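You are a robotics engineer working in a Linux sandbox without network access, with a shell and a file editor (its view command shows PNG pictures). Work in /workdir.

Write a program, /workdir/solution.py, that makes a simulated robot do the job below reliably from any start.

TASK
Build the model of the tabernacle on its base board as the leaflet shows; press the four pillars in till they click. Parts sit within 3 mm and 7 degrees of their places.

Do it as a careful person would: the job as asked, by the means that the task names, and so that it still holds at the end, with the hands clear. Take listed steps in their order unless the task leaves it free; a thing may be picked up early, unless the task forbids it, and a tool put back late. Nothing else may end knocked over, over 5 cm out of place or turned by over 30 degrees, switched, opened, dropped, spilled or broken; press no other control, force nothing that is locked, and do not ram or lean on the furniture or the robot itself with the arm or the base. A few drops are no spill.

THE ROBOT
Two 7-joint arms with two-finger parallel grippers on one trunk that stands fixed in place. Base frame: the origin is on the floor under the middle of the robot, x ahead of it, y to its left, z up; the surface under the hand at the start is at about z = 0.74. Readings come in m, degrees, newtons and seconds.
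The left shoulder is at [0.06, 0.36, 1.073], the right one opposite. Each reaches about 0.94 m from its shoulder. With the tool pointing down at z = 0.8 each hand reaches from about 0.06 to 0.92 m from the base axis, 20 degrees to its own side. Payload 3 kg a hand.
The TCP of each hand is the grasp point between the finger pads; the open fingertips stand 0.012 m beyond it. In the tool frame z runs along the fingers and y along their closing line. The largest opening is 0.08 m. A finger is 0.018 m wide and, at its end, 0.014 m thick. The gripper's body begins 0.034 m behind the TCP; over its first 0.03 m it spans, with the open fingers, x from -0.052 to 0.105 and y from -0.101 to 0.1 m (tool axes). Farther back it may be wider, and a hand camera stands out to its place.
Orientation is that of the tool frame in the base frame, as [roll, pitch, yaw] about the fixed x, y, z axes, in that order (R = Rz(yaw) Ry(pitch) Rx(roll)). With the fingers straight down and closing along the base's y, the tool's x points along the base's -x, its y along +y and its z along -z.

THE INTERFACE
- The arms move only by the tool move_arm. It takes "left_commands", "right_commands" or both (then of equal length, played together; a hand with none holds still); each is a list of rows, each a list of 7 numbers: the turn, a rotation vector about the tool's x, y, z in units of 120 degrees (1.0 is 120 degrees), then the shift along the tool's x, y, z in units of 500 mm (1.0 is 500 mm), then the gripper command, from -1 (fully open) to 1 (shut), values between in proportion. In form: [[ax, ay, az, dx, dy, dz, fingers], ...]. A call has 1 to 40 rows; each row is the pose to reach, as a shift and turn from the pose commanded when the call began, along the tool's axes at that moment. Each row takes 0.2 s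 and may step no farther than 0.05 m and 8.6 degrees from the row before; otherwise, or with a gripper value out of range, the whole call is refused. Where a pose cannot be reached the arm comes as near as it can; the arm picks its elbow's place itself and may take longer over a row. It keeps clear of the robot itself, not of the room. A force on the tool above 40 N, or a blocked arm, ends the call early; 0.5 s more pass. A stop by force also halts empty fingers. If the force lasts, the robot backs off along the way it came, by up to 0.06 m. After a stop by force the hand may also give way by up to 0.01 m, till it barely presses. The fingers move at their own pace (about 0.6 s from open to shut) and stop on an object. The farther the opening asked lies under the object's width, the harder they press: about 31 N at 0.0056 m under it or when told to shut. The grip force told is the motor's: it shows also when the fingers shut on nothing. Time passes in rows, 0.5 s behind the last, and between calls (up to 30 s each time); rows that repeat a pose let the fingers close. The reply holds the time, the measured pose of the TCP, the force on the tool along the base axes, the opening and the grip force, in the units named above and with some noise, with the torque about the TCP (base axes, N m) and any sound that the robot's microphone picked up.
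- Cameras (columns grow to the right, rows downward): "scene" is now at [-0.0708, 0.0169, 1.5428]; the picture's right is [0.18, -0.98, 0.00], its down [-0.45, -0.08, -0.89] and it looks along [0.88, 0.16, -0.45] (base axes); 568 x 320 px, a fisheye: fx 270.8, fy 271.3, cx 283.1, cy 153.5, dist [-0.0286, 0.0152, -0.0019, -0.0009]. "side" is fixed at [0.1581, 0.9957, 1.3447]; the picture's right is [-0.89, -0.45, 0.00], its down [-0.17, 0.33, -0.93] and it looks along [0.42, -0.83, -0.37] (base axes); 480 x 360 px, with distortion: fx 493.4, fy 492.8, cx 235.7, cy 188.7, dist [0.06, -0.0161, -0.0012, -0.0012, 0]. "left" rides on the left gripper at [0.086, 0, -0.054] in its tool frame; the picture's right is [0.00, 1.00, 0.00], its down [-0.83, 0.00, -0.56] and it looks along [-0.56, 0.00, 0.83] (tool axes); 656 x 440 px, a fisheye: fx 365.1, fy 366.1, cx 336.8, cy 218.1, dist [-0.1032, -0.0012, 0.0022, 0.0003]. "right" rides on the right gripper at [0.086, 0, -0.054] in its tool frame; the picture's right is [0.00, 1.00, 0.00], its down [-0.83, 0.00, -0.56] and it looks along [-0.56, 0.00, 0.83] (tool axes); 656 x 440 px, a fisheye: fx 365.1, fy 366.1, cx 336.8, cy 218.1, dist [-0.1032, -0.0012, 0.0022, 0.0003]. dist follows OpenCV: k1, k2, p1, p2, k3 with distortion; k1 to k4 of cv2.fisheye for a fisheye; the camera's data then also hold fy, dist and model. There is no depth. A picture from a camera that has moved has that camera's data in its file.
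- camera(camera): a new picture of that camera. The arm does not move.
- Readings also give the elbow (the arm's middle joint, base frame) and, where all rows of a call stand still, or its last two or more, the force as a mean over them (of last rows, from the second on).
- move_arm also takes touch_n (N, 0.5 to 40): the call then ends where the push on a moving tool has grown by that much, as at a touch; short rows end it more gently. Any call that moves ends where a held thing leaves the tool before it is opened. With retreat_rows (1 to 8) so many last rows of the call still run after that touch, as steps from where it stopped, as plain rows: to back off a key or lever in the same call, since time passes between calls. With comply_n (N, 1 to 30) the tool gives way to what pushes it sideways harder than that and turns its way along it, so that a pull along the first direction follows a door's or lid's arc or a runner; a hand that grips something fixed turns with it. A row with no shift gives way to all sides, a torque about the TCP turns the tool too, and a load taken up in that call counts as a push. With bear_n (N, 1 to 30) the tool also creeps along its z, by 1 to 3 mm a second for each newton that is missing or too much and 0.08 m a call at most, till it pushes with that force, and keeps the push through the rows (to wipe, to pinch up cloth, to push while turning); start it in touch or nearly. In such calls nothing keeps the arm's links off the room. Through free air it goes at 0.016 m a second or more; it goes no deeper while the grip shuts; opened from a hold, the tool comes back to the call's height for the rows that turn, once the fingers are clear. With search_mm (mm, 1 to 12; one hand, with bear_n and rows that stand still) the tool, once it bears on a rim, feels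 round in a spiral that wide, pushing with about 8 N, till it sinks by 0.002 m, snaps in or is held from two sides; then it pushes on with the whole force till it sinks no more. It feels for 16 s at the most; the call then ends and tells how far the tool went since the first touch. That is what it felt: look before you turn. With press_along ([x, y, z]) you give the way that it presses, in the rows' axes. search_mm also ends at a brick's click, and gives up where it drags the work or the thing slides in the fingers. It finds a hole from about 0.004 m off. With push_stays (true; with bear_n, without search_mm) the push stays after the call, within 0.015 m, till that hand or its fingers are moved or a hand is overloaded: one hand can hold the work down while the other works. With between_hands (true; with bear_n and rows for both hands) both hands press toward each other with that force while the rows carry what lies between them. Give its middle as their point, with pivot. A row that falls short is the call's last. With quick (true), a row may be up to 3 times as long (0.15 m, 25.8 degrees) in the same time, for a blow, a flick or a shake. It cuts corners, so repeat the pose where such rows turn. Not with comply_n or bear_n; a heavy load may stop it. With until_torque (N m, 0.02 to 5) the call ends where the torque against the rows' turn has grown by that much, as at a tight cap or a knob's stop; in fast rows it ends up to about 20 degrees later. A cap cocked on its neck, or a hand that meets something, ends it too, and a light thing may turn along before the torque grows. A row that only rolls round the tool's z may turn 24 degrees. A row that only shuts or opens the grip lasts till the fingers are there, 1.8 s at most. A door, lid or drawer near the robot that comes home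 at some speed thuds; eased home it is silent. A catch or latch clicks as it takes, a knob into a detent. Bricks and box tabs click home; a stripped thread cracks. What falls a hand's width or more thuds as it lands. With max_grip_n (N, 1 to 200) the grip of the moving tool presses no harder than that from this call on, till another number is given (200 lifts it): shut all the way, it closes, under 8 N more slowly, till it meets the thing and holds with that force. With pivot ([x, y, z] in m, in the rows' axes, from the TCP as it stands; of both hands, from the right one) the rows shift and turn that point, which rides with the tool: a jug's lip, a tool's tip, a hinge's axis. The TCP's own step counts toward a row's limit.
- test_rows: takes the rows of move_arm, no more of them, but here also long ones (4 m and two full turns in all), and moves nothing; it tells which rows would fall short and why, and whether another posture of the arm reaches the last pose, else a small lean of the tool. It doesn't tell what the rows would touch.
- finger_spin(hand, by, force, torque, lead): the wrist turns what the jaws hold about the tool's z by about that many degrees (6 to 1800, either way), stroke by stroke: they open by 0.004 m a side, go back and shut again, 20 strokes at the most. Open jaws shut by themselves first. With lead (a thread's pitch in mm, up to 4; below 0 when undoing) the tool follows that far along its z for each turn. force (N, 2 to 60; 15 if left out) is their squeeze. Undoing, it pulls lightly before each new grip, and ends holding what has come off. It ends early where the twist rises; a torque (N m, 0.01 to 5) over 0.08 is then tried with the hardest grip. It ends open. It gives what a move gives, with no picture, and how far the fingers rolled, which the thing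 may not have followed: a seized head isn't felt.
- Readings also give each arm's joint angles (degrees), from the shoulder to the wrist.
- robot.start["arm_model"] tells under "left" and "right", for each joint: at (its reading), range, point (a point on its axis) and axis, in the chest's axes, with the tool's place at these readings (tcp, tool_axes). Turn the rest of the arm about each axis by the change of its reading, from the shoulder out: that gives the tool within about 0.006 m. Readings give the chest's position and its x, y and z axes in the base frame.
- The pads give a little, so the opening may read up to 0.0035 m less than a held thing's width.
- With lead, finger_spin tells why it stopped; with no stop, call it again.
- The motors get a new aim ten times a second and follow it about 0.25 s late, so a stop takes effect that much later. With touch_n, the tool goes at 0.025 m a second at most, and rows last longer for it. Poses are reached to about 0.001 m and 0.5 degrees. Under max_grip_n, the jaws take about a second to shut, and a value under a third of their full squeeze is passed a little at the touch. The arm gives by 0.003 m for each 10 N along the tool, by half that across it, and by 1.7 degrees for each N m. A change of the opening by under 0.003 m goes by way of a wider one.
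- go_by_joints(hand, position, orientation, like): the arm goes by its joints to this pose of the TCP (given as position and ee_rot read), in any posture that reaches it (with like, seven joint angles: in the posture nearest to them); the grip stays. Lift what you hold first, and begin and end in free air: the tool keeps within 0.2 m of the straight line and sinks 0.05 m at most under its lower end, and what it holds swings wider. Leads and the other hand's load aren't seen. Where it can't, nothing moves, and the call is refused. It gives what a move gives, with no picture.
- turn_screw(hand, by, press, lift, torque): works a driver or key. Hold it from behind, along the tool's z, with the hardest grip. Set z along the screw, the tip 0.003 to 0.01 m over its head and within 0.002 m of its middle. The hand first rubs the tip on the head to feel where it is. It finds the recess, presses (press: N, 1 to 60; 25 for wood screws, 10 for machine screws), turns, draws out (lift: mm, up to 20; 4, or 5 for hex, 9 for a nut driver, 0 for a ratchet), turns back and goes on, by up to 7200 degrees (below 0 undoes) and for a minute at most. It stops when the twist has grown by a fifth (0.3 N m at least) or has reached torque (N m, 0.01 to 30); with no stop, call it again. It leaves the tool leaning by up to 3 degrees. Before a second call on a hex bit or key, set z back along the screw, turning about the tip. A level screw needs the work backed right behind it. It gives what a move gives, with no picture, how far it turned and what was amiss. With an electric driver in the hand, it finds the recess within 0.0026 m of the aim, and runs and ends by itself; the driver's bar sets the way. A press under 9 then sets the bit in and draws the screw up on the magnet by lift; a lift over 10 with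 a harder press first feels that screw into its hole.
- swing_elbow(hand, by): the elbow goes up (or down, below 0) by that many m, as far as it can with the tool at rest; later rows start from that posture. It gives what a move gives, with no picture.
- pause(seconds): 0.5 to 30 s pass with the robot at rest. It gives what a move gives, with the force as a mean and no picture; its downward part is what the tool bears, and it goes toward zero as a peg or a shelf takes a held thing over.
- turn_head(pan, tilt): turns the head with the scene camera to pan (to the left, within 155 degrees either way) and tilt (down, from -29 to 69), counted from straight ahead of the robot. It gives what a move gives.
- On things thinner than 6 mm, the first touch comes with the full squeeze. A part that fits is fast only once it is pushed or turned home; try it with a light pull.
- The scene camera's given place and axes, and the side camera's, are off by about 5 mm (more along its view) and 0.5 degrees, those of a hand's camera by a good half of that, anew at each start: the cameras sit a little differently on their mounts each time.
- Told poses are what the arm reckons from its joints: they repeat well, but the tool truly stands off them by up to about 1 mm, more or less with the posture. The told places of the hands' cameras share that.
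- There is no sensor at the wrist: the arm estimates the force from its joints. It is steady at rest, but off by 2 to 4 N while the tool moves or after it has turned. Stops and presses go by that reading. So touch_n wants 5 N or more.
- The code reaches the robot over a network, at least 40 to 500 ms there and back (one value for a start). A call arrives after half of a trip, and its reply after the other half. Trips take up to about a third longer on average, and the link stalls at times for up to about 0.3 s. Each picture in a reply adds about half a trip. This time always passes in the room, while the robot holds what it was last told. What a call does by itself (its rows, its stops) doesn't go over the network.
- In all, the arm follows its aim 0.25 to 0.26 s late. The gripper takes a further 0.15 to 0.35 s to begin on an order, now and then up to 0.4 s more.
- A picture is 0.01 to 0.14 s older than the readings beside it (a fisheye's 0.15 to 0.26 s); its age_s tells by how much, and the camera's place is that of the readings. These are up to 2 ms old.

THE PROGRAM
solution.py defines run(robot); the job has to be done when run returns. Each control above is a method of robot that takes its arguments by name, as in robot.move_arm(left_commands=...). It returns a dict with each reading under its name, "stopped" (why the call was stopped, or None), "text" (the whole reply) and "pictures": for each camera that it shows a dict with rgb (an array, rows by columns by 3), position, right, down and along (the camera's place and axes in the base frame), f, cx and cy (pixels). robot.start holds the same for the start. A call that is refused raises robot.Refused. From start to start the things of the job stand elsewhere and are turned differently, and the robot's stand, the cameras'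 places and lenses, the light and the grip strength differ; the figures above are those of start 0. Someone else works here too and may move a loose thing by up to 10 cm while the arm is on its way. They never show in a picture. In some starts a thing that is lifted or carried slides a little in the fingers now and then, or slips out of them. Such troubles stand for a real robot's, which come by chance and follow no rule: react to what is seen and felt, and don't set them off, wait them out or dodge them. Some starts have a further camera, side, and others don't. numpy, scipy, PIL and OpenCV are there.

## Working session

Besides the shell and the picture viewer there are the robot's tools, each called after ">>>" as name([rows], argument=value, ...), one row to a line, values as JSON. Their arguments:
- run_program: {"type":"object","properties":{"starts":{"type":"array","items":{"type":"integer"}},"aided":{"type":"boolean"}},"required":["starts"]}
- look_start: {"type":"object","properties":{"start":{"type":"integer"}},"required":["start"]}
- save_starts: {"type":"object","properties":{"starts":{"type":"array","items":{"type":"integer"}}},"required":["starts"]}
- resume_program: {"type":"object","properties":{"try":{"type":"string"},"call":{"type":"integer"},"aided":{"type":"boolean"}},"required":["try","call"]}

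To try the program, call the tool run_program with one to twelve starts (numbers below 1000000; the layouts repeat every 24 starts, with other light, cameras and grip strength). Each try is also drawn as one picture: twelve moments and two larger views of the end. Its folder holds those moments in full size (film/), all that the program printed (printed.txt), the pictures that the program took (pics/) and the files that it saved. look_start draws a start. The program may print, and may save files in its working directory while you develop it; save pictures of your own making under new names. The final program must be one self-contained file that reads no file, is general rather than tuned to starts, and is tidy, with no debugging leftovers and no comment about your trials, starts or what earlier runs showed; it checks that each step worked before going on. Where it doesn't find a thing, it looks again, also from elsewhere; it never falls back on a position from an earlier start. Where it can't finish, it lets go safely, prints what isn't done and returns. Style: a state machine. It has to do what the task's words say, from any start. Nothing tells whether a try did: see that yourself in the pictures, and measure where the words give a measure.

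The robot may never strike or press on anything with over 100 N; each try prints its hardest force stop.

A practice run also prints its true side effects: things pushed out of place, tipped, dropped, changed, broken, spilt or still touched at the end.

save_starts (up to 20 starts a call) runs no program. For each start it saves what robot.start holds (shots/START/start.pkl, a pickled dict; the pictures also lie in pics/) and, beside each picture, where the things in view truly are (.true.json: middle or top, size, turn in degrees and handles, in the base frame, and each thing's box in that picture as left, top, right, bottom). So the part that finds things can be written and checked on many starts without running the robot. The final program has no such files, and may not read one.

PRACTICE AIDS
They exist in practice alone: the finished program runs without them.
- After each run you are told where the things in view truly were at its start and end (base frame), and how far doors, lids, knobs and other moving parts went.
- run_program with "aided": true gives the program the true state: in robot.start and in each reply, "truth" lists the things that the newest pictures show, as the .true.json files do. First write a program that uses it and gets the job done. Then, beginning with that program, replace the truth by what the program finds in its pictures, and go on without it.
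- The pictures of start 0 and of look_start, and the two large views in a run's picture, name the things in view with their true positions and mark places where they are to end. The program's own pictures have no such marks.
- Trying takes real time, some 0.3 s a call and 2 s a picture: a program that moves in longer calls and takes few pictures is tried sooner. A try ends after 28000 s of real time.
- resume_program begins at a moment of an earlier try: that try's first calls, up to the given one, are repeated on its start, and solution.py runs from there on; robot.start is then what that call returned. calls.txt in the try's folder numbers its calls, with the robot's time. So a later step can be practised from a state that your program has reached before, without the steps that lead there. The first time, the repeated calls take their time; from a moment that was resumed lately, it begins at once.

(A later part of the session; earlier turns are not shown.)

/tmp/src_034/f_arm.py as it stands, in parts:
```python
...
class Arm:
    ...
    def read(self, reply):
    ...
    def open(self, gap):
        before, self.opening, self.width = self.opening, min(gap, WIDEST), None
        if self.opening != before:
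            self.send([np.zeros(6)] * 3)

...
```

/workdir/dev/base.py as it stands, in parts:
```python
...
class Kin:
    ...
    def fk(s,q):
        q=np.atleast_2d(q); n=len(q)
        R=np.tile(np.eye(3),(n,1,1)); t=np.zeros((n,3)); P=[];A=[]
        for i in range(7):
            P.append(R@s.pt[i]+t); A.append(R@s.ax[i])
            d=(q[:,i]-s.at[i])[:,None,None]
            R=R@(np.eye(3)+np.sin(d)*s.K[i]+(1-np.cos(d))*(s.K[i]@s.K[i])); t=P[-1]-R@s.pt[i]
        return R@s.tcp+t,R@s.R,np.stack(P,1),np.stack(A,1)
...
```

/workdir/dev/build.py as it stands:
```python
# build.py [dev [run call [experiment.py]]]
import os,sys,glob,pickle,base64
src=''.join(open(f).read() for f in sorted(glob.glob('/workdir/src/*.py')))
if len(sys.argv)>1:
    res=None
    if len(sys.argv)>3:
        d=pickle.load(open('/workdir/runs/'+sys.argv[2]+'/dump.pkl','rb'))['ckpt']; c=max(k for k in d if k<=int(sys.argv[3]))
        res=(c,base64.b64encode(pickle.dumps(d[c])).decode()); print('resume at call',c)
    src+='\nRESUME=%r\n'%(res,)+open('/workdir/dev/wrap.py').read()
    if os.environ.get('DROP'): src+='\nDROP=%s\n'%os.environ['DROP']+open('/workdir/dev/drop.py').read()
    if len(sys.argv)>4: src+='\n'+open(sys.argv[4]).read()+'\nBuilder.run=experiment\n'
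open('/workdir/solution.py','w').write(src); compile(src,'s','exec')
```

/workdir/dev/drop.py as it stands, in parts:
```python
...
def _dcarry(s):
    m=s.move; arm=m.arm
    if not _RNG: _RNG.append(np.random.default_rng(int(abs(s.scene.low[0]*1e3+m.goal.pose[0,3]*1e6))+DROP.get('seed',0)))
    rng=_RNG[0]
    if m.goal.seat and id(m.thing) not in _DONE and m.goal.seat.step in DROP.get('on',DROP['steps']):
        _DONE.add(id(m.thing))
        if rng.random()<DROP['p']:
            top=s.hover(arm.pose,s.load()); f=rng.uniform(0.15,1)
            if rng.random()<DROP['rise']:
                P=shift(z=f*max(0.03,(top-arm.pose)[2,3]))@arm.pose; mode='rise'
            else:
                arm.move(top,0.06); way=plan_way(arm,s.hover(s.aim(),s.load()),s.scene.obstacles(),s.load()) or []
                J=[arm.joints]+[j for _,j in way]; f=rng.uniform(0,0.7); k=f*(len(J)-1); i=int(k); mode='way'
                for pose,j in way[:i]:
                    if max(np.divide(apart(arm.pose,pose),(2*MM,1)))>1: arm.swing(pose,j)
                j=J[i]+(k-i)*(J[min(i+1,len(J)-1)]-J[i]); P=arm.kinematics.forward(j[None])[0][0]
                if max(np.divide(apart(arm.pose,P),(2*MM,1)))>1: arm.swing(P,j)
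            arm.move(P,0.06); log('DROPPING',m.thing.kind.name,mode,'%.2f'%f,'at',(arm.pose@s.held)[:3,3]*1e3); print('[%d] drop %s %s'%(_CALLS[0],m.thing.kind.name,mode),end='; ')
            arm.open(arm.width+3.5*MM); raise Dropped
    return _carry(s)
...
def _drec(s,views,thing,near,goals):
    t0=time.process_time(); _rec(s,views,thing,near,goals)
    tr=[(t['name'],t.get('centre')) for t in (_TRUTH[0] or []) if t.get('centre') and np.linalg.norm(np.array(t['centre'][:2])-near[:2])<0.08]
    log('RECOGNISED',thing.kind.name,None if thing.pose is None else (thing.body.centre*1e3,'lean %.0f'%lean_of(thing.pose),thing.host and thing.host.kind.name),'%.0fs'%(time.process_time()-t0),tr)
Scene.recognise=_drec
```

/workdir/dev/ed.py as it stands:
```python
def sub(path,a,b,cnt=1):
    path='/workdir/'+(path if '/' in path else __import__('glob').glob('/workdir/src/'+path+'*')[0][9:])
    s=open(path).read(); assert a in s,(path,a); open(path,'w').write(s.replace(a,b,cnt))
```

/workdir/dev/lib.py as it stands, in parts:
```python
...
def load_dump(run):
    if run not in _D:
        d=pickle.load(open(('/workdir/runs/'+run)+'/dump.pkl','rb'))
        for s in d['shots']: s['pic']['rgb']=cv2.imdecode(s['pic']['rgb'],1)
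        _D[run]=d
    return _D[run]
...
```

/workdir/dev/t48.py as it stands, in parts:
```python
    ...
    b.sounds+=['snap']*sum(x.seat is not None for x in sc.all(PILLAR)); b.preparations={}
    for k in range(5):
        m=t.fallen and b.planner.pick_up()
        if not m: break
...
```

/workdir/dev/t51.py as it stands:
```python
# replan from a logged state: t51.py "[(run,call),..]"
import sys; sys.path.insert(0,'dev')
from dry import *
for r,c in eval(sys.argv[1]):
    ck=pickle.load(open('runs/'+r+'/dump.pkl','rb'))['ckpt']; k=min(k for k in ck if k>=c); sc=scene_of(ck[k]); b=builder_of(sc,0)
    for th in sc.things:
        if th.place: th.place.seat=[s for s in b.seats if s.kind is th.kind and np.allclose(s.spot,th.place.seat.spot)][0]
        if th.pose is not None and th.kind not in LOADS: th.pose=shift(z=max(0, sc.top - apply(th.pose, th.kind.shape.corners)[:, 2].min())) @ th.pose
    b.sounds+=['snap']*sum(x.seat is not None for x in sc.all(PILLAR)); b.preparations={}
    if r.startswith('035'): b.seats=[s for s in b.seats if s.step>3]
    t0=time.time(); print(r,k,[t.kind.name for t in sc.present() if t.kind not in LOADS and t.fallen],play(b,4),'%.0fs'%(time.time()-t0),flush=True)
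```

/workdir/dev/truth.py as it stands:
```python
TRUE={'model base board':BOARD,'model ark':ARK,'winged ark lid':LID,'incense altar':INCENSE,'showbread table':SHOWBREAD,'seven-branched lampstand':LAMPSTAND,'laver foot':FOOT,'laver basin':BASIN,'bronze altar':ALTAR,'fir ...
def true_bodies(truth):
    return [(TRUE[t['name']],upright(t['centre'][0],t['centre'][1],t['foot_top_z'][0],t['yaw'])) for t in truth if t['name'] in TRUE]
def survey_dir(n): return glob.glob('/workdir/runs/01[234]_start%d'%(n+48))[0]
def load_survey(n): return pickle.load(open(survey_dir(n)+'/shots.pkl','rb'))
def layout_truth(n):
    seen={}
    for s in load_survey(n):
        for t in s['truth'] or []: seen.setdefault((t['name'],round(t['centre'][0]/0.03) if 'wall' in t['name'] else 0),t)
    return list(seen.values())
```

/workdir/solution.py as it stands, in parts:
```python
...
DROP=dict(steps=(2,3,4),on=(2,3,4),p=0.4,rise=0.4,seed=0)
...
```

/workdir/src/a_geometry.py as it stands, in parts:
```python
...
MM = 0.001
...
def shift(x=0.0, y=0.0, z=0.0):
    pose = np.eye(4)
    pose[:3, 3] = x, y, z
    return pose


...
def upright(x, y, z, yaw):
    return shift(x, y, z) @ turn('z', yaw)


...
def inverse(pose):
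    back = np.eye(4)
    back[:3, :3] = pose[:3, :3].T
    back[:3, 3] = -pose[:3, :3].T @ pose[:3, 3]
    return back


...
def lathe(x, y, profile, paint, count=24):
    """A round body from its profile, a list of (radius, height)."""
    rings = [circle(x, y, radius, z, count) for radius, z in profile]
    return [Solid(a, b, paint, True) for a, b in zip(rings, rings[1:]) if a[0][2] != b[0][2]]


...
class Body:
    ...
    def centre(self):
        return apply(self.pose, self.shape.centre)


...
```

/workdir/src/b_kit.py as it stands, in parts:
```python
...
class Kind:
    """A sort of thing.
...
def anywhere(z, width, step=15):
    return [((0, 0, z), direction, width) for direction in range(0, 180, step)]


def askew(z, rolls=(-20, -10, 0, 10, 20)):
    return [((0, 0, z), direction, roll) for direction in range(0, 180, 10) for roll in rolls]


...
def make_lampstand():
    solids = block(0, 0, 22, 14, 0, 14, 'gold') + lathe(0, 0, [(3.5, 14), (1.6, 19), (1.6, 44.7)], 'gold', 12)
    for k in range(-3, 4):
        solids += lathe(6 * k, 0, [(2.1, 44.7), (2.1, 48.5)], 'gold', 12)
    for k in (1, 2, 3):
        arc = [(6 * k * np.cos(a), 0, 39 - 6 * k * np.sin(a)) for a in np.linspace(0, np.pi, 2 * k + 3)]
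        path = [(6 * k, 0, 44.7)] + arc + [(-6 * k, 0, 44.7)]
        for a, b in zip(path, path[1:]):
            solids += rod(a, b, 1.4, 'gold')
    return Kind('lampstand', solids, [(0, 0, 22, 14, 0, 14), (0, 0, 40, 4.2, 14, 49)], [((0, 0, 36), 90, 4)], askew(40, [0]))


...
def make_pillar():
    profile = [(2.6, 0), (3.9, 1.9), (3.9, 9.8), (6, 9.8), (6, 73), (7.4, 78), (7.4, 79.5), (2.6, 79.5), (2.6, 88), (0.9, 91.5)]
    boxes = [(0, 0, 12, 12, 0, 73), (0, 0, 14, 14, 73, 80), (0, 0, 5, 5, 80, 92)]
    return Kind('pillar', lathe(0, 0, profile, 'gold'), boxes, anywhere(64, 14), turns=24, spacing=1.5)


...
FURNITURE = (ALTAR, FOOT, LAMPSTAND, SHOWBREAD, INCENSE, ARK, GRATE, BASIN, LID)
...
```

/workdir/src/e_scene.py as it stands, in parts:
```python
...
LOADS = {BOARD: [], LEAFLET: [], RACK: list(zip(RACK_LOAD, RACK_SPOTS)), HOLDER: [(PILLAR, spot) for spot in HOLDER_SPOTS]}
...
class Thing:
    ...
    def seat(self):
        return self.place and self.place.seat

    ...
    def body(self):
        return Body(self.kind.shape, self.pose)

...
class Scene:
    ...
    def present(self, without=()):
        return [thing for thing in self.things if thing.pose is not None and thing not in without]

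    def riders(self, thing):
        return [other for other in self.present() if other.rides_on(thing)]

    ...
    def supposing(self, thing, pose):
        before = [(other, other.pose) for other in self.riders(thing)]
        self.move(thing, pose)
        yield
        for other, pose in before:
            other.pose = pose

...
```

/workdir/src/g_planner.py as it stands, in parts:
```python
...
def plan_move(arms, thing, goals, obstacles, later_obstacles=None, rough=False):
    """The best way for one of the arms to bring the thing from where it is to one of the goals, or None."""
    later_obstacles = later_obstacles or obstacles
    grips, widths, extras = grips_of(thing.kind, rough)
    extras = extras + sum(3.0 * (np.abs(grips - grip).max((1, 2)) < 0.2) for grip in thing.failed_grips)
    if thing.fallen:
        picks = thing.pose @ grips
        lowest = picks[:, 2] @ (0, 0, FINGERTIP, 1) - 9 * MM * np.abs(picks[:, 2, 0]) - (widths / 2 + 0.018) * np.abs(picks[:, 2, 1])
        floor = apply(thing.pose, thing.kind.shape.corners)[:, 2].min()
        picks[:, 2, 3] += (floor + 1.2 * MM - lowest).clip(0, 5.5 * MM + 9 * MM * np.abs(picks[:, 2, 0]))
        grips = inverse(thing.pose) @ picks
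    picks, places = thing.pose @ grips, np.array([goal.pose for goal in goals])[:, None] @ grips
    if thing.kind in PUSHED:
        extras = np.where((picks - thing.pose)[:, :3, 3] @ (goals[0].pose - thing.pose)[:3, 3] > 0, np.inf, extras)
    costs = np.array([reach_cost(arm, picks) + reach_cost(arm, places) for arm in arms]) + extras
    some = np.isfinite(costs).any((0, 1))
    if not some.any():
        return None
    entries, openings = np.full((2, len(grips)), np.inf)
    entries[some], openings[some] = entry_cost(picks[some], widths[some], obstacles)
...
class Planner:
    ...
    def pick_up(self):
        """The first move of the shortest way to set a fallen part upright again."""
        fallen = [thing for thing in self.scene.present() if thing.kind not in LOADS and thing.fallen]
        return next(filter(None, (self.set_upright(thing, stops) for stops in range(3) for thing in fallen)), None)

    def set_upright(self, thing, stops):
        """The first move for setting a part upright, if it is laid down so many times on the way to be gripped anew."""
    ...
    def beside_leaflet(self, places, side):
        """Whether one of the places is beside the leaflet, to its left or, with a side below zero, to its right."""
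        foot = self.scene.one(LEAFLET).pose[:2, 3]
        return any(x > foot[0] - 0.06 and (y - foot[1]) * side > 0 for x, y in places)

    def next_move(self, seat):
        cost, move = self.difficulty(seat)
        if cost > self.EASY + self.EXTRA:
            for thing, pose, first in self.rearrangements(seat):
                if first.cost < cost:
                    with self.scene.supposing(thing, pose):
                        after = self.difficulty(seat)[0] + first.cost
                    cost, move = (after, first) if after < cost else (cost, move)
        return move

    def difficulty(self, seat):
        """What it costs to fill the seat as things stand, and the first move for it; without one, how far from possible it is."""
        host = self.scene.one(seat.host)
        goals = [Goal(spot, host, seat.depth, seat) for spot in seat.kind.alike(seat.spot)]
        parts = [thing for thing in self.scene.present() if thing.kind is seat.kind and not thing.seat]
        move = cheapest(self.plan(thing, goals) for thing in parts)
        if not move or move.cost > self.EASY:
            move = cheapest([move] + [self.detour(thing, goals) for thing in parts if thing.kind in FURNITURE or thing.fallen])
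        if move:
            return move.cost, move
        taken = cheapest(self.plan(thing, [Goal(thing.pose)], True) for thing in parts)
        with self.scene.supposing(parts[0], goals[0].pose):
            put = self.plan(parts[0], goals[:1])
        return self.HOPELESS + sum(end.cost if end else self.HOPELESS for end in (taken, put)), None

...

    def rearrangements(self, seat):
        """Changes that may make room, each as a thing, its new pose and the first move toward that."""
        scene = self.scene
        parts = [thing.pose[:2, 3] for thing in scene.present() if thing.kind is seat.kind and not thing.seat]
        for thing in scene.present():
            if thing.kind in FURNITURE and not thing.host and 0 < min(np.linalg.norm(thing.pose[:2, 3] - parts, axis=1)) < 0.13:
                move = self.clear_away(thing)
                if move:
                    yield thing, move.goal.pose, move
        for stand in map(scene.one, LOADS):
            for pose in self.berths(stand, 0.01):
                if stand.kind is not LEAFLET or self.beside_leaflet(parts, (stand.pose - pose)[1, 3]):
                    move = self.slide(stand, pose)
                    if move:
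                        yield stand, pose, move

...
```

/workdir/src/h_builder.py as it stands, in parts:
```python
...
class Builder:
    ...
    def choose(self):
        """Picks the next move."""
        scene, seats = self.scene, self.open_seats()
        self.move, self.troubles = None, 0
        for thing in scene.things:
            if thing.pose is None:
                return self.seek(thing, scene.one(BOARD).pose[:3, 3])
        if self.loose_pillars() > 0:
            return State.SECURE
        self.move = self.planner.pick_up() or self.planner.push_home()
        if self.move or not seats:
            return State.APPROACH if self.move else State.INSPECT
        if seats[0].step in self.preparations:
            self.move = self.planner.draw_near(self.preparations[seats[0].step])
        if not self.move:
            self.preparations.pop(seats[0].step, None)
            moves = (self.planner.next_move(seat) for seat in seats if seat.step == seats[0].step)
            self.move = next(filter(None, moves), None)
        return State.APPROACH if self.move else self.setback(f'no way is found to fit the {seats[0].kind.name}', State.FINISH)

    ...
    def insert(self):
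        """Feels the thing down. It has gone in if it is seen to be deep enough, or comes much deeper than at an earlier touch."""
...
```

```bash
cd /workdir && export OMP_NUM_THREADS=1 OPENBLAS_NUM_THREADS=1 && python3 - <<'E'
import sys; sys.path.insert(0,'dev')
from ed import sub
sub('b','''    return Kind('pillar', lathe(0, 0, profile, 'gold'), boxes, anywhere(64, 14), turns=24, spacing=1.5)''',
'''    rough = [grip for z in (22, 43, 78) for grip in askew(z, [0], 15)]
    return Kind('pillar', lathe(0, 0, profile, 'gold'), boxes, anywhere(64, 14), rough, turns=24, spacing=1.5)''')
sub('b','''def askew(z, rolls=(-20, -10, 0, 10, 20)):
    return [((0, 0, z), direction, roll) for direction in range(0, 180, 10) for roll in rolls]''',
'''def askew(z, slopes=(-20, -10, 0, 10, 20), step=10):
    return [((0, 0, z), direction, slope) for direction in range(0, 180, step) for slope in slopes]''')
sub('b','''    return Kind('lampstand', solids, [(0, 0, 22, 14, 0, 14), (0, 0, 40, 4.2, 14, 49)], [((0, 0, 36), 90, 4)], askew(40, [0]))''',
'''    boxes = [(0, 0, 22, 14, 0, 14), (0, 0, 7, 7, 14, 20), (0, 0, 40, 4.2, 20, 49)]
    return Kind('lampstand', solids, boxes, [((0, 0, 36), 90, 4)], askew(40, [0]) + askew(11, [0], 90))''')
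sub('g','''        picks[:, 2, 3] += (floor + 1.2 * MM - lowest).clip(0, 5.5 * MM + 9 * MM * np.abs(picks[:, 2, 0]))
        grips = inverse(thing.pose) @ picks
''','''        rise = (floor + 1.2 * MM - lowest).clip(0)
        picks[:, 2, 3] += rise
        some = (rise < 6 * MM + 9 * MM * np.abs(picks[:, 2, 0])) & (picks[:, 2, 2] < 0)
        grips, widths, extras = inverse(thing.pose) @ picks[some], widths[some], extras[some]
''')
sub('g','''        fallen = [thing for thing in self.scene.present() if thing.kind not in LOADS and thing.fallen]
        return next(filter(None, (self.set_upright(thing, stops) for stops in range(3) for thing in fallen)), None)
''','''        return next(filter(None, (self.set_upright(thing, stops) for stops in range(3) for thing in self.scene.fallen())), None)

    def make_room(self):
        """The first move of a change round a fallen part after which that can be set upright."""
        for thing in self.scene.fallen():
            for other, pose, first in self.rearrangements([thing]):
                with self.scene.supposing(other, pose):
                    if any(self.set_upright(thing, stops) for stops in range(3)):
                        return first
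        return None
''')
sub('g','''            for thing, pose, first in self.rearrangements(seat):''','''            for thing, pose, first in self.rearrangements(self.scene.waiting(seat.kind)):''')
sub('g','''        parts = [thing for thing in self.scene.present() if thing.kind is seat.kind and not thing.seat]
        move = cheapest''','''        parts = self.scene.waiting(seat.kind)
        move = cheapest''')
sub('g','''    def rearrangements(self, seat):
        """Changes that may make room, each as a thing, its new pose and the first move toward that."""
        scene = self.scene
        parts = [thing.pose[:2, 3] for thing in scene.present() if thing.kind is seat.kind and not thing.seat]
        for thing in scene.present():
            if thing.kind in FURNITURE and not thing.host and 0 < min(np.linalg.norm(thing.pose[:2, 3] - parts, axis=1)) < 0.13:
''','''    def rearrangements(self, parts):
        """Changes that may make room for the parts, each as a thing, its new pose and the first move toward that."""
        scene, places = self.scene, [part.body.centre[:2] for part in parts]
        for thing in scene.present(parts):
            loose = thing.kind not in LOADS and not thing.seat and (not thing.host or parts[0].fallen)
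            if loose and min(np.linalg.norm(thing.pose[:2, 3] - places, axis=1)) < (0.06 if thing.host else 0.13):
''')
sub('g','''self.beside_leaflet(parts, (stand''','''self.beside_leaflet(places, (stand''')
sub('e','''    def riders(self, thing):''','''    def waiting(self, kind):
        return [thing for thing in self.present() if thing.kind is kind and not thing.seat]

    def fallen(self):
        return [thing for thing in self.present() if thing.kind not in LOADS and thing.fallen]

    def riders(self, thing):''')
sub('h','''            self.move = next(filter(None, moves), None)
''','''            self.move = next(filter(None, moves), None) or self.planner.make_room()
''')
s=open('dev/t48.py').read().replace("m=t.fallen and b.planner.pick_up()","m=t.fallen and (b.planner.pick_up() or b.planner.make_room())").replace('range(5)','range(7)'); open('dev/t48.py','w').write(s)
E
(timeout 500 python3 dev/t51.py "[('036_start25',755),('036_start34',473)]"; timeout 400 python3 dev/t48.py 5 25 "['pillar']" ) > /tmp/a1 2>&1 & timeout 550 python3 dev/t48.py 6 40 "['bronze altar','laver foot','lampstand','showbread table','incense altar','ark','fire grate','laver basin','ark lid']" > /tmp/a2 2>&1; wait; cat /tmp/a1 /tmp/a2 | cut -c1-150
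```

```text
036_start25 755 ['pillar']  (pill r29/8) (pill r17/9) r0/0 r5/1 NO:['long', 'end', 'shor'] 3s
036_start34 473 ['lampstand']  (lid r0/3) (lamp r23/8) r0/0 r0/4 NO:['basin', 'lid', 'pill'] 6s
OK   137 410 pillar z19 lean 89 at 657,-327:  (pill r20/7)>14 (pill r37/9)>55 2s
OK   138 477 pillar z0 lean 89 at 678,-374:  (pill r49/7)>40 0s
FAIL 130 546 pillar z0 lean 89 at 644,-280:  10s
OK   139 697 pillar z0 lean 89 at 625,-355:  (pill r41/5)>50 1s
OK   132 612 pillar z19 lean 89 at 638,-244:  (pill r24/5)>70 1s
OK   136 576 pillar z19 lean 89 at 760,-303:  (pill r46/5)>45 0s
OK   131 564 pillar z19 lean 89 at 650,-291:  (pill r39/4)>50 1s
OK   133 515 pillar z0 lean 89 at 555,-371:  (pill r34/4)>55 3s
OK   135 497 pillar z19 lean 89 at 678,-400:  (pill r44/4)>45 1s
OK   130 511 pillar z0 lean 89 at 670,-487:  (pill r26/4)>21 (pill r41/7)>50 2s
OK   131 500 pillar z19 lean 89 at 736,-297:  (pill r17/5)>80 0s
OK   135 432 pillar z19 lean 89 at 675,-339:  (pill r41/4)>50 0s
FAIL 138 477 pillar z0 lean 89 at 699,-374:  10s
OK   132 647 pillar z19 lean 89 at 648,-291:  (pill r32/4)>60 1s
OK   139 665 pillar z0 lean 89 at 700,-375:  (pill r19/4)>11 (pill r17/8)>80 2s
OK   130 476 pillar z0 lean 89 at 679,-467:  (pill r24/7)>70 0s
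OK   137 447 pillar z19 lean 89 at 607,-401:  (pill r41/4)>50 1s
OK   136 576 pillar z19 lean 89 at 770,-254:  (pill r1/2)>1 (pill r32/8)>60 2s
OK   132 547 pillar z0 lean 89 at 596,-189:  (pill r20/5)>75 0s
OK   137 410 pillar z19 lean 89 at 693,-85:  (pill l15/2)>1 (pill r44/7)>45 2s
OK   133 480 pillar z0 lean 89 at 729,-357:  (pill r16/10)>6 (pill r37/10)>55 2s
OK   138 547 pillar z19 lean 89 at 732,-421:  (pill r32/7)>60 0s
OK   139 697 pillar z19 lean 89 at 684,-248:  (pill r15/7)>1 (pill r9/8)>80 3s
OK   133 549 pillar z0 lean 89 at 678,-377:  (pill r34/4)>55 1s
OK   138 512 pillar z0 lean 89 at 780,-371:  (pill r26/8)>21 (pill r19/8)>70 1s
OK   134 185 incense altar z0 lean 88 at 590,-265:  (ince r38/4)>50 0s
OK   135 290 lampstand z0 lean 83 at 554,-135:  (lamp l33/5)>50 1s
OK   138 431 ark lid z0 lean 112 at 573,53:  (lid l9/4)>10 (lid l28/12)>75 2s
OK   138 279 lampstand z0 lean 83 at 753,-371:  (lamp r33/12)>33 (lamp l43/7)>40 2s
OK   132 370 ark z0 lean 98 at 615,60:  [RACK 60,6]>0 (ark l30/7)>70 2s
OK   134 216 ark z0 lean 127 at 599,46:  (ark r47/8)>80 0s
OK   132 497 ark lid z0 lean 112 at 751,-425:  (lid r28/7)>26 (lid l35/6)>25 3s
OK   130 323 lampstand z0 lean 83 at 558,-225:  (lamp r43/5)>40 0s
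OK   135 256 ark z0 lean 127 at 622,-142:  (lamp r0/3)>0 (ark r37/6)>37 (ark r47/10)>80 5s
OK   136 329 ark z0 lean 98 at 590,-298:  (ark r40/9)>60 0s
FAIL 130 235 incense altar z0 lean 180 at 594,117:  7s
OK   138 202 incense altar z0 lean 88 at 610,-291:  (ince r23/5)>65 0s
OK   136 112 bronze altar z0 lean 90 at 762,-435:  (altar r20/5)>70 2s
OK   139 364 lampstand z0 lean 90 at 828,-380:  (lamp r15/7)>15 (lamp r41/8)>50 1s
FAIL 137 181 incense altar z0 lean 88 at 629,-228:  12s
FAIL 137 330 laver basin z0 lean 180 at 746,-422:  5s
OK   139 137 bronze altar z0 lean 180 at 643,-222:  (altar r25/6)>65 (altar r30/9)>60 4s
FAIL 135 324 fire grate z0 lean 130 at 644,-173:  19s
OK   133 116 laver foot z0 lean 180 at 589,-52:  (foot r65/8)>25 (foot l47/7)>45 4s
OK   136 112 bronze altar z0 lean 180 at 786,-401:  (altar r25/6)>65 (altar r15/8)>75 3s
OK   135 228 incense altar z0 lean 88 at 564,-271:  (ince r13/5)>75 0s
OK   132 304 incense altar z0 lean 88 at 616,-82:  (ince r18/5)>70 0s
FAIL 137 362 ark lid z19 lean 112 at 757,-225:  34s
FAIL 133 162 showbread table z0 lean 86 at 664,-558:  15s
OK   135 290 lampstand z0 lean 83 at 645,-133:  (lamp r24/5)>60 0s
OK   130 323 lampstand z0 lean 78 at 577,-215:  (lamp r28/4)>50 0s
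OK   134 154 showbread table z0 lean 86 at 547,-269:  (show r46/4)>40 0s
OK   138 230 ark z0 lean 72 at 603,-92:  (ark r32/3)>40 0s
OK   138 202 incense altar z0 lean 88 at 592,-291:  (ince r23/5)>65 0s
OK   133 251 lampstand z19 lean 83 at 675,-296:  (lamp r30/4)>65 0s
FAIL 138 312 fire grate z0 lean 126 at 795,-476:  7s
OK   135 256 ark z0 lean 72 at 631,-138:  (ark r10/6)>70 1s
OK   135 196 showbread table z0 lean 86 at 582,-379:  (show r6/6)>80 0s
FAIL 138 346 laver basin z0 lean 180 at 827,-428:  3s
FAIL 132 433 fire grate z0 lean 126 at 613,-394:  8s
FAIL 137 301 fire grate z0 lean 113 at 694,-421:  15s
OK   136 168 laver foot z19 lean 90 at 726,-252:  (foot r32/10)>65 0s
OK   133 162 showbread table z0 lean 124 at 675,-525:  (show r19/3)>19 (show r63/9)>65 2s
```

```bash
cd /workdir && export OMP_NUM_THREADS=1 OPENBLAS_NUM_THREADS=1 && (timeout 400 python3 dev/t48.py 7 22 "['short wall','long wall','end wall']" ) > /tmp/a1 2>&1 & cd /workdir; export OMP_NUM_THREADS=1 OPENBLAS_NUM_THREADS=1; timeout 400 python3 dev/t48.py 8 14 "['red screen','purple veil']" > /tmp/a2 2>&1; wait; cat /tmp/a1 /tmp/a2 | cut -c1-150
```

```text
OK   136 682 short wall z13 lean 90 at 566,54:  (shor l35/5)>55 0s
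OK   133 637 long wall z13 lean 90 at 587,72:  [RACK 59,10]>0 (long r48/9)>45 (long l55/9)>35 2s
OK   133 637 long wall z13 lean 90 at 590,86:  (long l48/9)>45 (long l55/7)>35 0s
OK   137 595 long wall z13 lean 90 at 581,88:  (long l48/9)>45 (long r55/8)>35 0s
FAIL 137 800 purple veil z19 lean 72 at 703,-58:  1s
FAIL 137 766 red screen z0 lean 72 at 810,120:  1s
OK   138 854 red screen z19 lean 72 at 769,18:  [RACK -118,-7]>0 (red l47/4)>25 0s
OK   132 883 red screen z0 lean 72 at 813,173:  (red l37/4)>35 0s
FAIL 132 918 purple veil z19 lean 72 at 742,25:  1s
FAIL 138 892 purple veil z19 lean 72 at 720,-69:  0s
FAIL 136 885 red screen z0 lean 72 at 700,37:  0s
FAIL 139 947 red screen z19 lean 72 at 722,-82:  1s
OK   132 883 red screen z0 lean 72 at 807,187:  (red l52/4)>20 0s
FAIL 132 918 purple veil z19 lean 72 at 746,51:  1s
FAIL 130 850 red screen z13 lean 72 at 665,159:  0s
FAIL 130 850 red screen z13 lean 72 at 656,106:  0s
FAIL 138 854 red screen z19 lean 72 at 736,-71:  1s
```

```bash
cd /workdir && grep -l "left the hand" runs/*/log.txt | grep -v "03[56]_" | while read f; do d=$(dirname $f); grep -n "left the hand" $f | while IFS=: read n rest; do echo "== $d: $rest"; sed -n "$((n-6)),$((n-1))p" $f | grep -v "fit\|pic\|planks" | cut -c1-170; done; done 2>/dev/null | head -70
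```

```text
== runs/018_start11: SETBACK the laver foot left the hand
GRASP call 114 t 198
   shut 16.9 for 18.0
CARRY call 121 t 208
   call 124 go_by_joints stopped: stopped (right hand): the held thing left the tool; the commanded pose is now the measured
== runs/024_start92: SETBACK the pillar left the hand
GRASP call 451 t 602
   shut 13.7 for 14.0
CARRY call 457 t 609
== runs/024_start94: SETBACK the ark lid left the hand
   shut 11.0 for 15.7
CARRY call 383 t 513
== runs/028_start111: SETBACK the laver foot left the hand
GRASP call 123 t 201
   shut 16.8 for 18.0
CARRY call 130 t 210
== runs/028_start117: SETBACK the long wall left the hand
GRASP call 845 t 1220
   shut 4.5 for 4.5
CARRY call 854 t 1231
== runs/032_start122: SETBACK the long wall left the hand
GRASP call 583 t 923
   shut 4.6 for 4.5
LIFT call 591 t 936
== runs/032_start129: SETBACK the bronze altar left the hand
   shut 53.8 for 56.0
LIFT call 105 t 187
CARRY call 105 t 187
   call 106 move_arm stopped: stopped in row 3 (right hand): the held thing left the tool; the commanded pose is now the
== runs/032_start129: SETBACK the ark left the hand
   shut 29.9 for 30.0
LIFT call 278 t 459
CARRY call 278 t 459
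   call 281 go_by_joints stopped: stopped (right hand): the held thing left the tool; the commanded pose is now the measured
== runs/034_start135: SETBACK the bronze altar left the hand
   shut 39.8 for 40.0
LIFT call 114 t 186
CARRY call 114 t 186
   call 118 go_by_joints stopped: stopped (right hand): the held thing left the tool; the commanded pose is now the measured heard: thud
== runs/034_start135: SETBACK the end wall left the hand
LIFT call 672 t 900
CARRY call 675 t 903
== runs/034_start138: SETBACK the long wall left the hand
GRASP call 792 t 1098
   shut 4.7 for 4.5
LIFT call 800 t 1108
```

```bash
cd /workdir && python3 - <<'E'
s=open('dev/drop.py').read()
s=s.replace("P=shift(z=f*max(0.03,(top-arm.pose)[2,3]))@arm.pose; mode='rise'","P=shift(*rng.normal(size=2)*DROP.get('jit',0)*MM,f*max(0.03,(top-arm.pose)[2,3]))@arm.pose; mode='rise'")
open('dev/drop.py','w').write(s)
E
DROP="dict(steps=(4,5,6),on=(4,5,6),p=0.65,rise=0.85,seed=1,jit=1.5)" python3 dev/build.py dev
```

```text
(no output)
```

>>> run_program(starts=[3,16,57,58], aided=true)

```text
start 3: the program ran to its end; ended at 1506 s after 859 calls; force stops 0; side effects: none; picture: runs/037_start3/film.png
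truly, at the start (base frame, m): model base board middle [0.796, -0.106, 0.755], turned -92.0 degrees; model ark middle [0.62, 0.137, 0.752], turned 15.0 degrees; winged ark lid middle [0.837, -0.418, 0.753], turned -101.0 degrees; incense altar middle [0.664, 0.026, 0.757], turned 160.0 degrees; showbread table middle [0.647, -0.06, 0.756], turned -85.0 degrees; seven-branched lampstand middle [0.639, -0.189, 0.764], turned 26.0 degrees; laver foot middle [0.664, -0.114, 0.753], turned -74.0 degrees; laver basin middle [0.679, -0.484, 0.749], turned -1.0 degrees; bronze altar middle [0.785, -0.36, 0.757], turned -65.0 degrees; fire grate middle [0.743, -0.436, 0.754], turned -19.0 degrees; end wall panel middle [0.749, 0.193, 0.783], turned -90.0 degrees; short wall panel middle [0.679, 0.193, 0.783], turned -90.0 degrees; short wall panel middle [0.784, 0.193, 0.783], turned -90.0 degrees; long wall panel middle [0.714, 0.193, 0.783], turned -90.0 degrees; long wall panel middle [0.819, 0.194, 0.783], turned -90.0 degrees; purple veil panel middle [0.854, 0.194, 0.78], turned -90.0 degrees
truly, at the end (base frame, m): model base board middle [0.754, -0.107, 0.755], turned -92.0 degrees; model ark middle [0.612, 0.001, 0.752], turned -2.0 degrees; winged ark lid middle [0.837, -0.418, 0.753], turned -101.0 degrees; incense altar middle [0.664, 0.026, 0.757], turned 160.0 degrees; showbread table middle [0.647, -0.06, 0.756], turned -85.0 degrees; seven-branched lampstand middle [0.639, -0.189, 0.764], turned 26.0 degrees; laver foot middle [0.664, -0.114, 0.753], turned -74.0 degrees; laver basin middle [0.679, -0.484, 0.749], turned -1.0 degrees; bronze altar middle [0.785, -0.36, 0.757], turned -65.0 degrees; fire grate middle [0.743, -0.436, 0.754], turned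 -19.0 degrees; end wall panel middle [0.759, 0.058, 0.798], turned 179.0 degrees; short wall panel middle [0.804, 0.018, 0.798], turned -92.0 degrees; short wall panel middle [0.712, 0.021, 0.798], turned -92.0 degrees; long wall panel middle [0.801, -0.095, 0.798], turned -92.0 degrees; long wall panel middle [0.709, -0.094, 0.798], turned 88.0 degrees; purple veil panel middle [0.852, 0.184, 0.755], turned 98.0 degrees
[125] drop pillar rise; [126] the pillar left the hand
[259] drop pillar rise; [260] the pillar left the hand
[367] drop short wall rise; [368] the short wall left the hand
[444] drop long wall rise; [445] the long wall left the hand
[599] drop long wall rise; [600] the long wall left the hand
[702] drop red screen rise; [703] the red screen left the hand
[775] drop purple veil rise; [776] the purple veil left the hand
[825] the purple veil is not where it was put
[840] no way is found to fit the purple veil
  SKIP purple veil
calls 859 sim 1506 s real 1357 s open seats 0

start 16: the program ran to its end; ended at 1606 s after 924 calls; force stops 0; side effects: none; picture: runs/037_start16/film.png
truly, at the start (base frame, m): model base board middle [0.747, -0.178, 0.755], turned -86.0 degrees; model ark middle [0.595, -0.022, 0.752], turned 149.0 degrees; winged ark lid middle [0.812, -0.477, 0.753], turned 138.0 degrees; incense altar middle [0.577, -0.259, 0.757], turned -32.0 degrees; showbread table middle [0.627, -0.209, 0.756], turned -108.0 degrees; seven-branched lampstand middle [0.594, -0.128, 0.764], turned 129.0 degrees; laver foot middle [0.834, 0.175, 0.753], turned -131.0 degrees; laver basin middle [0.904, -0.476, 0.749], turned 160.0 degrees; bronze altar middle [0.753, -0.489, 0.757], turned -117.0 degrees; fire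 grate middle [0.555, -0.333, 0.754], turned -115.0 degrees; end wall panel middle [0.636, 0.094, 0.783], turned -90.0 degrees; short wall panel middle [0.566, 0.094, 0.783], turned -90.0 degrees; short wall panel middle [0.671, 0.093, 0.783], turned -90.0 degrees; long wall panel middle [0.601, 0.094, 0.783], turned -90.0 degrees; long wall panel middle [0.706, 0.093, 0.783], turned -90.0 degrees; purple veil panel middle [0.741, 0.093, 0.78], turned -90.0 degrees
truly, at the end (base frame, m): model base board middle [0.704, -0.179, 0.755], turned -87.0 degrees; model ark middle [0.809, -0.407, 0.752], turned 94.0 degrees; winged ark lid middle [0.812, -0.477, 0.753], turned 138.0 degrees; incense altar middle [0.577, -0.259, 0.757], turned -32.0 degrees; showbread table middle [0.569, -0.198, 0.756], turned -86.0 degrees; seven-branched lampstand middle [0.594, -0.128, 0.764], turned 129.0 degrees; laver foot middle [0.834, 0.175, 0.753], turned -131.0 degrees; laver basin middle [0.904, -0.476, 0.749], turned 160.0 degrees; bronze altar middle [0.753, -0.489, 0.757], turned -117.0 degrees; fire grate middle [0.555, -0.333, 0.754], turned -115.0 degrees; end wall panel middle [0.696, -0.015, 0.798], turned -177.0 degrees; short wall panel middle [0.744, -0.051, 0.798], turned -87.0 degrees; short wall panel middle [0.647, 0.094, 0.783], turned -91.0 degrees; long wall panel middle [0.75, -0.165, 0.798], turned -87.0 degrees; long wall panel middle [0.677, 0.092, 0.783], turned -91.0 degrees; purple veil panel middle [0.7, -0.097, 0.81], turned 3.0 degrees
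[182] drop pillar way; [183] the pillar left the hand
[204] the pillar does not stand as it was seen
[250] drop pillar rise; [251] the pillar left the hand
[344] drop pillar rise; [345] the pillar left the hand
[435] the pillar is not where it was
[558] drop long wall rise; [559] the long wall left the hand
[603] drop long wall rise; [604] the long wall left the hand
[745] drop short wall way; [746] the short wall left the hand
[779] no way is found to fit the short wall
  SKIP long wall
[779] no way is found to fit the short wall
  SKIP short wall
[828] a move ended early: the fingers do not get round the purple veil
[859] drop purple veil way; [860] the purple veil left the hand
calls 924 sim 1606 s real 1370 s open seats 0

start 57: the program ran to its end; ended at 1491 s after 919 calls; force stops 0; side effects: none; picture: runs/037_start57/film.png
truly, at the start (base frame, m): model base board middle [0.755, -0.158, 0.755], turned -90.0 degrees; model ark middle [0.607, -0.094, 0.752], turned 133.0 degrees; winged ark lid middle [0.766, -0.406, 0.753], turned 40.0 degrees; incense altar middle [0.621, -0.153, 0.757], turned 145.0 degrees; showbread table middle [0.604, -0.027, 0.756], turned 52.0 degrees; seven-branched lampstand middle [0.714, -0.443, 0.764], turned -43.0 degrees; laver foot middle [0.57, 0.102, 0.753], turned 154.0 degrees; laver basin middle [0.743, -0.519, 0.749], turned -151.0 degrees; bronze altar middle [0.668, -0.528, 0.757], turned -75.0 degrees; fire grate middle [0.849, -0.526, 0.754], turned 15.0 degrees; end wall panel middle [0.765, 0.113, 0.783], turned -90.0 degrees; short wall panel middle [0.695, 0.112, 0.783], turned -90.0 degrees; short wall panel middle [0.8, 0.113, 0.783], turned -90.0 degrees; long wall panel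 middle [0.73, 0.113, 0.783], turned -90.0 degrees; long wall panel middle [0.835, 0.114, 0.783], turned -90.0 degrees; purple veil panel middle [0.87, 0.114, 0.78], turned -90.0 degrees
truly, at the end (base frame, m): model base board middle [0.712, -0.16, 0.755], turned -90.0 degrees; model ark middle [0.57, 0.009, 0.752], turned -179.0 degrees; winged ark lid middle [0.766, -0.406, 0.753], turned 40.0 degrees; incense altar middle [0.621, -0.153, 0.757], turned 145.0 degrees; showbread table middle [0.604, -0.027, 0.756], turned 52.0 degrees; seven-branched lampstand middle [0.714, -0.443, 0.764], turned -43.0 degrees; laver foot middle [0.566, -0.29, 0.753], turned 109.0 degrees; laver basin middle [0.743, -0.519, 0.749], turned -151.0 degrees; bronze altar middle [0.668, -0.528, 0.757], turned -75.0 degrees; fire grate middle [0.849, -0.526, 0.754], turned 15.0 degrees; end wall panel middle [0.712, 0.004, 0.798], turned -180.0 degrees; short wall panel middle [0.758, -0.034, 0.798], turned -90.0 degrees; short wall panel middle [0.666, -0.034, 0.798], turned -90.0 degrees; long wall panel middle [0.758, -0.148, 0.798], turned -90.0 degrees; long wall panel middle [0.666, -0.148, 0.798], turned 90.0 degrees; purple veil panel middle [0.769, 0.212, 0.775], turned 63.0 degrees
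[153] drop pillar way; [154] the pillar left the hand
[218] drop pillar rise; [219] the pillar left the hand
[322] drop pillar rise; [323] the pillar left the hand
[558] drop long wall rise; [559] the long wall left the hand
[633] drop end wall rise; [634] the end wall left the hand
[748] drop long wall way; [749] the long wall left the hand
[879] drop purple veil way; [880] the purple veil left the hand
[902] no way is found to fit the purple veil
  SKIP purple veil
calls 919 sim 1491 s real 1306 s open seats 0

start 58: the program ran to its end; ended at 1292 s after 698 calls; force stops 0; side effects: none; picture: runs/037_start58/film.png
truly, at the start (base frame, m): model base board middle [0.732, -0.178, 0.755], turned -91.0 degrees; model ark middle [0.582, -0.102, 0.752], turned 170.0 degrees; winged ark lid middle [0.592, -0.299, 0.753], turned -156.0 degrees; incense altar middle [0.593, 0.143, 0.757], turned 122.0 degrees; showbread table middle [0.773, -0.421, 0.756], turned 47.0 degrees; seven-branched lampstand middle [0.576, -0.247, 0.764], turned -159.0 degrees; laver foot middle [0.568, -0.172, 0.753], turned -56.0 degrees; laver basin middle [0.836, -0.55, 0.749], turned -78.0 degrees; bronze altar middle [0.817, -0.478, 0.757], turned 92.0 degrees; fire grate middle [0.726, -0.529, 0.754], turned -160.0 degrees; end wall panel middle [0.74, 0.117, 0.783], turned -99.0 degrees; short wall panel middle [0.671, 0.128, 0.783], turned -99.0 degrees; short wall panel middle [0.775, 0.111, 0.783], turned -99.0 degrees; long wall panel middle [0.706, 0.122, 0.783], turned -99.0 degrees; long wall panel middle [0.809, 0.105, 0.783], turned -99.0 degrees; purple veil panel middle [0.844, 0.099, 0.78], turned -99.0 degrees
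truly, at the end (base frame, m): model base board middle [0.691, -0.179, 0.755], turned -92.0 degrees; model ark middle [0.582, -0.102, 0.752], turned 170.0 degrees; winged ark lid middle [0.592, -0.299, 0.753], turned -156.0 degrees; incense altar middle [0.565, -0.422, 0.757], turned 89.0 degrees; showbread table middle [0.773, -0.421, 0.756], turned 47.0 degrees; seven-branched lampstand middle [0.576, -0.247, 0.764], turned -159.0 degrees; laver foot middle [0.568, -0.172, 0.753], turned -56.0 degrees; laver basin middle [0.836, -0.55, 0.749], turned -78.0 degrees; bronze altar middle [0.817, -0.478, 0.757], turned 92.0 degrees; fire grate middle [0.726, -0.529, 0.754], turned -160.0 degrees; end wall panel middle [0.696, -0.015, 0.798], turned 178.0 degrees; short wall panel middle [0.741, -0.055, 0.798], turned -91.0 degrees; short wall panel middle [0.649, -0.052, 0.798], turned -91.0 degrees; long wall panel middle [0.737, -0.168, 0.798], turned -92.0 degrees; long wall panel middle [0.705, 0.109, 0.756], turned -97.0 degrees; purple veil panel middle [0.748, 0.115, 0.781], turned -99.0 degrees
[147] drop pillar rise; [148] the pillar left the hand
[182] drop pillar rise; [183] the pillar left the hand
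[250] drop pillar way; [251] the pillar left the hand
[300] no way is found to fit the pillar
  SKIP pillar
[368] drop short wall way; [369] the short wall left the hand
[478] drop long wall rise; [479] the long wall left the hand
[589] drop short wall rise; [590] the short wall left the hand
[663] drop long wall rise; [664] the long wall left the hand
[683] no way is found to fit the long wall
  SKIP long wall
calls 698 sim 1292 s real 1167 s open seats 0
```

```bash
cd /workdir; export OMP_NUM_THREADS=1 OPENBLAS_NUM_THREADS=1; for r in 3 16 57 58; do echo == $r; grep -h "RECOGN\|DROPP" runs/037_start$r/log.txt | sed 's/\[(.*//; s/array//; s/RECOGNISED/   ->/; s/DROPPING //' | cut -c1-110 | tr -s ' ' | tr '\n' ' ' | sed 's/\] *\([a-z]* *[a-z]* \(rise\|way\)\)/]\n\1/g' | fold -w 400; echo; done;  python3 dev/lg.py 037_start3 774 860 | cut -c1-300; python3 - <<'E'
import sys; sys.path.insert(0,'dev')
from lib import *
for r,a,b in (('037_start3',776,841),('037_start16',746,780),('037_start57',880,903),('037_start58',251,301),('037_start58',664,684)):
    print(r,[(i,s['tag'][:4]) for i,s in enumerate(load_dump(r)['shots']) if a<s['call']<b])
E
```

```text
== 3
pillar rise 0.59 at [ 629.9 -392.4 784.4]  -> pillar (([ 626.7, -392.9, 788.4]), 'lean 3', 'pillar holder') 6s []
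pillar rise 0.27 at [ 673.8 -358.5 774.4]  -> pillar (([ 675.2, -359.2, 788.2]), 'lean 0', 'pillar holder') 6s []
short wall rise 0.24 at [727.3 192.7 778.3]  -> short wall (([730. , 193.4, 782.6]), 'lean 2', 'panel rack') 16s  long wall rise 0.28 at [656.7 191.8 777.7]  -> long wall (([657.3, 190.9, 782.9]), 'lean 0', 'panel rack') 16s  long wall rise 0.33 at [757.8 191.6 780.8]  -> long wall (([757.9, 191.9, 792.1]), 'lean 0', None) 18s  red screen rise 0.59 at [833.1 195.4 788.1]  -> red screen (([831.9, 1
90.3, 780.9]), 'lean 0', 'panel rack') 12s  purple veil rise 0.36 at [799.3 193.9 782.3]  -> purple veil (([761.9, 196.2, 758.7]), 'lean 85', None) 26s   -> purple veil (([851.9, 183.3, 754.9]), 'lean 101', None) 30s  
== 16
pillar way 0.07 at [ 656.6 -410.2 783.2]  -> pillar (([ 674.8, -382.5, 759.5]), 'lean 69', None) 7s []
pillar rise 0.93 at [ 591.5 -459.1 794.5]  -> pillar (([ 582. , -451.9, 787.3]), 'lean 17', None) 6s []
pillar rise 0.66 at [ 630.4 -470.7 786.5]  -> pillar (([ 629.7, -469.4, 788.4]), 'lean 0', 'pillar holder') 6s []  -> pillar (([ 631.9, -428.9, 787.7]), 'lean 17', None) 6s []
long wall rise 0.23 at [600.3 92.5 777.7]  -> long wall (([601. , 92.5, 783.1]), 'lean 0', 'panel rack') 16s  long wall rise 0.43 at [707.3 92.8 783.9]  -> long wall (([685.6, 93.9, 791.8]), 'lean 147', None) 19s  short wall way 0.26 at [647.8 92.9 851. ]  -> short wall None 16s   -> short wall (([649.8, 93.2, 782.8]), 'lean 3', 'panel rack') 8s  purple veil way 0.70 at [699.5 -96.6 870. ]  -> pur
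ple veil (([699.1, -97.2, 809.6]), 'lean 1', 'base board') 0s  
== 57
pillar way 0.07 at [ 591. -394.7 793.1]  -> pillar (([ 590.8, -394.2, 789. ]), 'lean 0', 'pillar holder') 6s []
pillar rise 0.93 at [ 593.8 -437.7 795.2]  -> pillar (([ 582.8, -431.2, 787.5]), 'lean 17', None) 6s []
pillar rise 0.66 at [ 633.3 -436.3 786.6]  -> pillar (([ 623.5, -436.3, 787.9]), 'lean 16', None) 6s  long wall rise 0.23 at [611.1 110.6 777.6]  -> long wall (([611.9, 111.3, 783.3]), 'lean 0', 'panel rack') 15s  end wall rise 0.43 at [648.6 109.9 783.1]  -> end wall (([647.1, 108.9, 783.2]), 'lean 0', 'panel rack') 15s  long wall way 0.26 at [717.4 111.6 849.9]  -> long wall (([719.5, 106.7, 783
.9]), 'lean 4', 'panel rack') 15s  purple veil way 0.70 at [674.5 37.1 865.6]  -> purple veil (([768.9, 211.5, 776.2]), 'lean 180', None) 12s  
== 58
pillar rise 0.66 at [ 667.9 -410.6 786.6]  -> pillar (([ 667.3, -411.6, 788.1]), 'lean 0', 'pillar holder') 6s []
pillar rise 0.68 at [ 706.2 -453.6 788.2]  -> pillar (([ 708.6, -454.3, 788.3]), 'lean 1', 'pillar holder') 5s  pillar way 0.45 at [ 682.7 -328.5 860.7]  -> pillar (([ 677.2, -386.3, 747.4]), 'lean 88', None) 6s []
short wall way 0.62 at [620.5 103.3 839.6]  -> short wall (([621.4, 102. , 792.3]), 'lean 0', None) 17s  long wall rise 0.20 at [610.8 140. 775.6]  -> long wall (([613.1, 139.3, 783.8]), 'lean 0', 'panel rack') 18s  short wall rise 0.38 at [682.4 129.4 783.3]  -> short wall (([680.8, 129.3, 783.5]), 'lean 3', 'panel rack') 18s  long wall rise 0.66 at [716.1 121.6 791.6]  -> long wall (([705.6, 109
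.1, 757.8]), 'lean 90', None) 14s  
 RECOVER776 SEARCH778
793 left purple veil ASIDE cost 6.7 slant 25 [0.5 0.2 10.8] [0.4 0.1 -0.6] !!SETBACK the purple veil is not where it was put SEARCH825 !!SETBACK no way is found to fit the purple veil INSPECT840
037_start3 [(152, 'sear'), (153, 'sear'), (154, 'sear'), (155, 'sear'), (156, 'sear'), (157, 'appr'), (158, 'gras'), (159, 'carr'), (160, 'alig'), (161, 'chec'), (162, 'sear'), (163, 'sear'), (164, 'sear'), (165, 'sear'), (166, 'sear')]
037_start16 [(144, 'sear'), (145, 'sear'), (146, 'sear'), (147, 'sear'), (148, 'sear'), (149, 'sear'), (150, 'sear'), (151, 'sear')]
037_start57 [(167, 'sear'), (168, 'sear'), (169, 'sear'), (170, 'sear'), (171, 'sear')]
037_start58 [(54, 'sear'), (55, 'sear'), (56, 'sear'), (57, 'sear'), (58, 'sear'), (59, 'appr'), (60, 'gras'), (61, 'lift'), (62, 'carr'), (63, 'alig'), (64, 'chec')]
037_start58 [(133, 'sear'), (134, 'sear'), (135, 'sear'), (136, 'sear'), (137, 'sear')]
```

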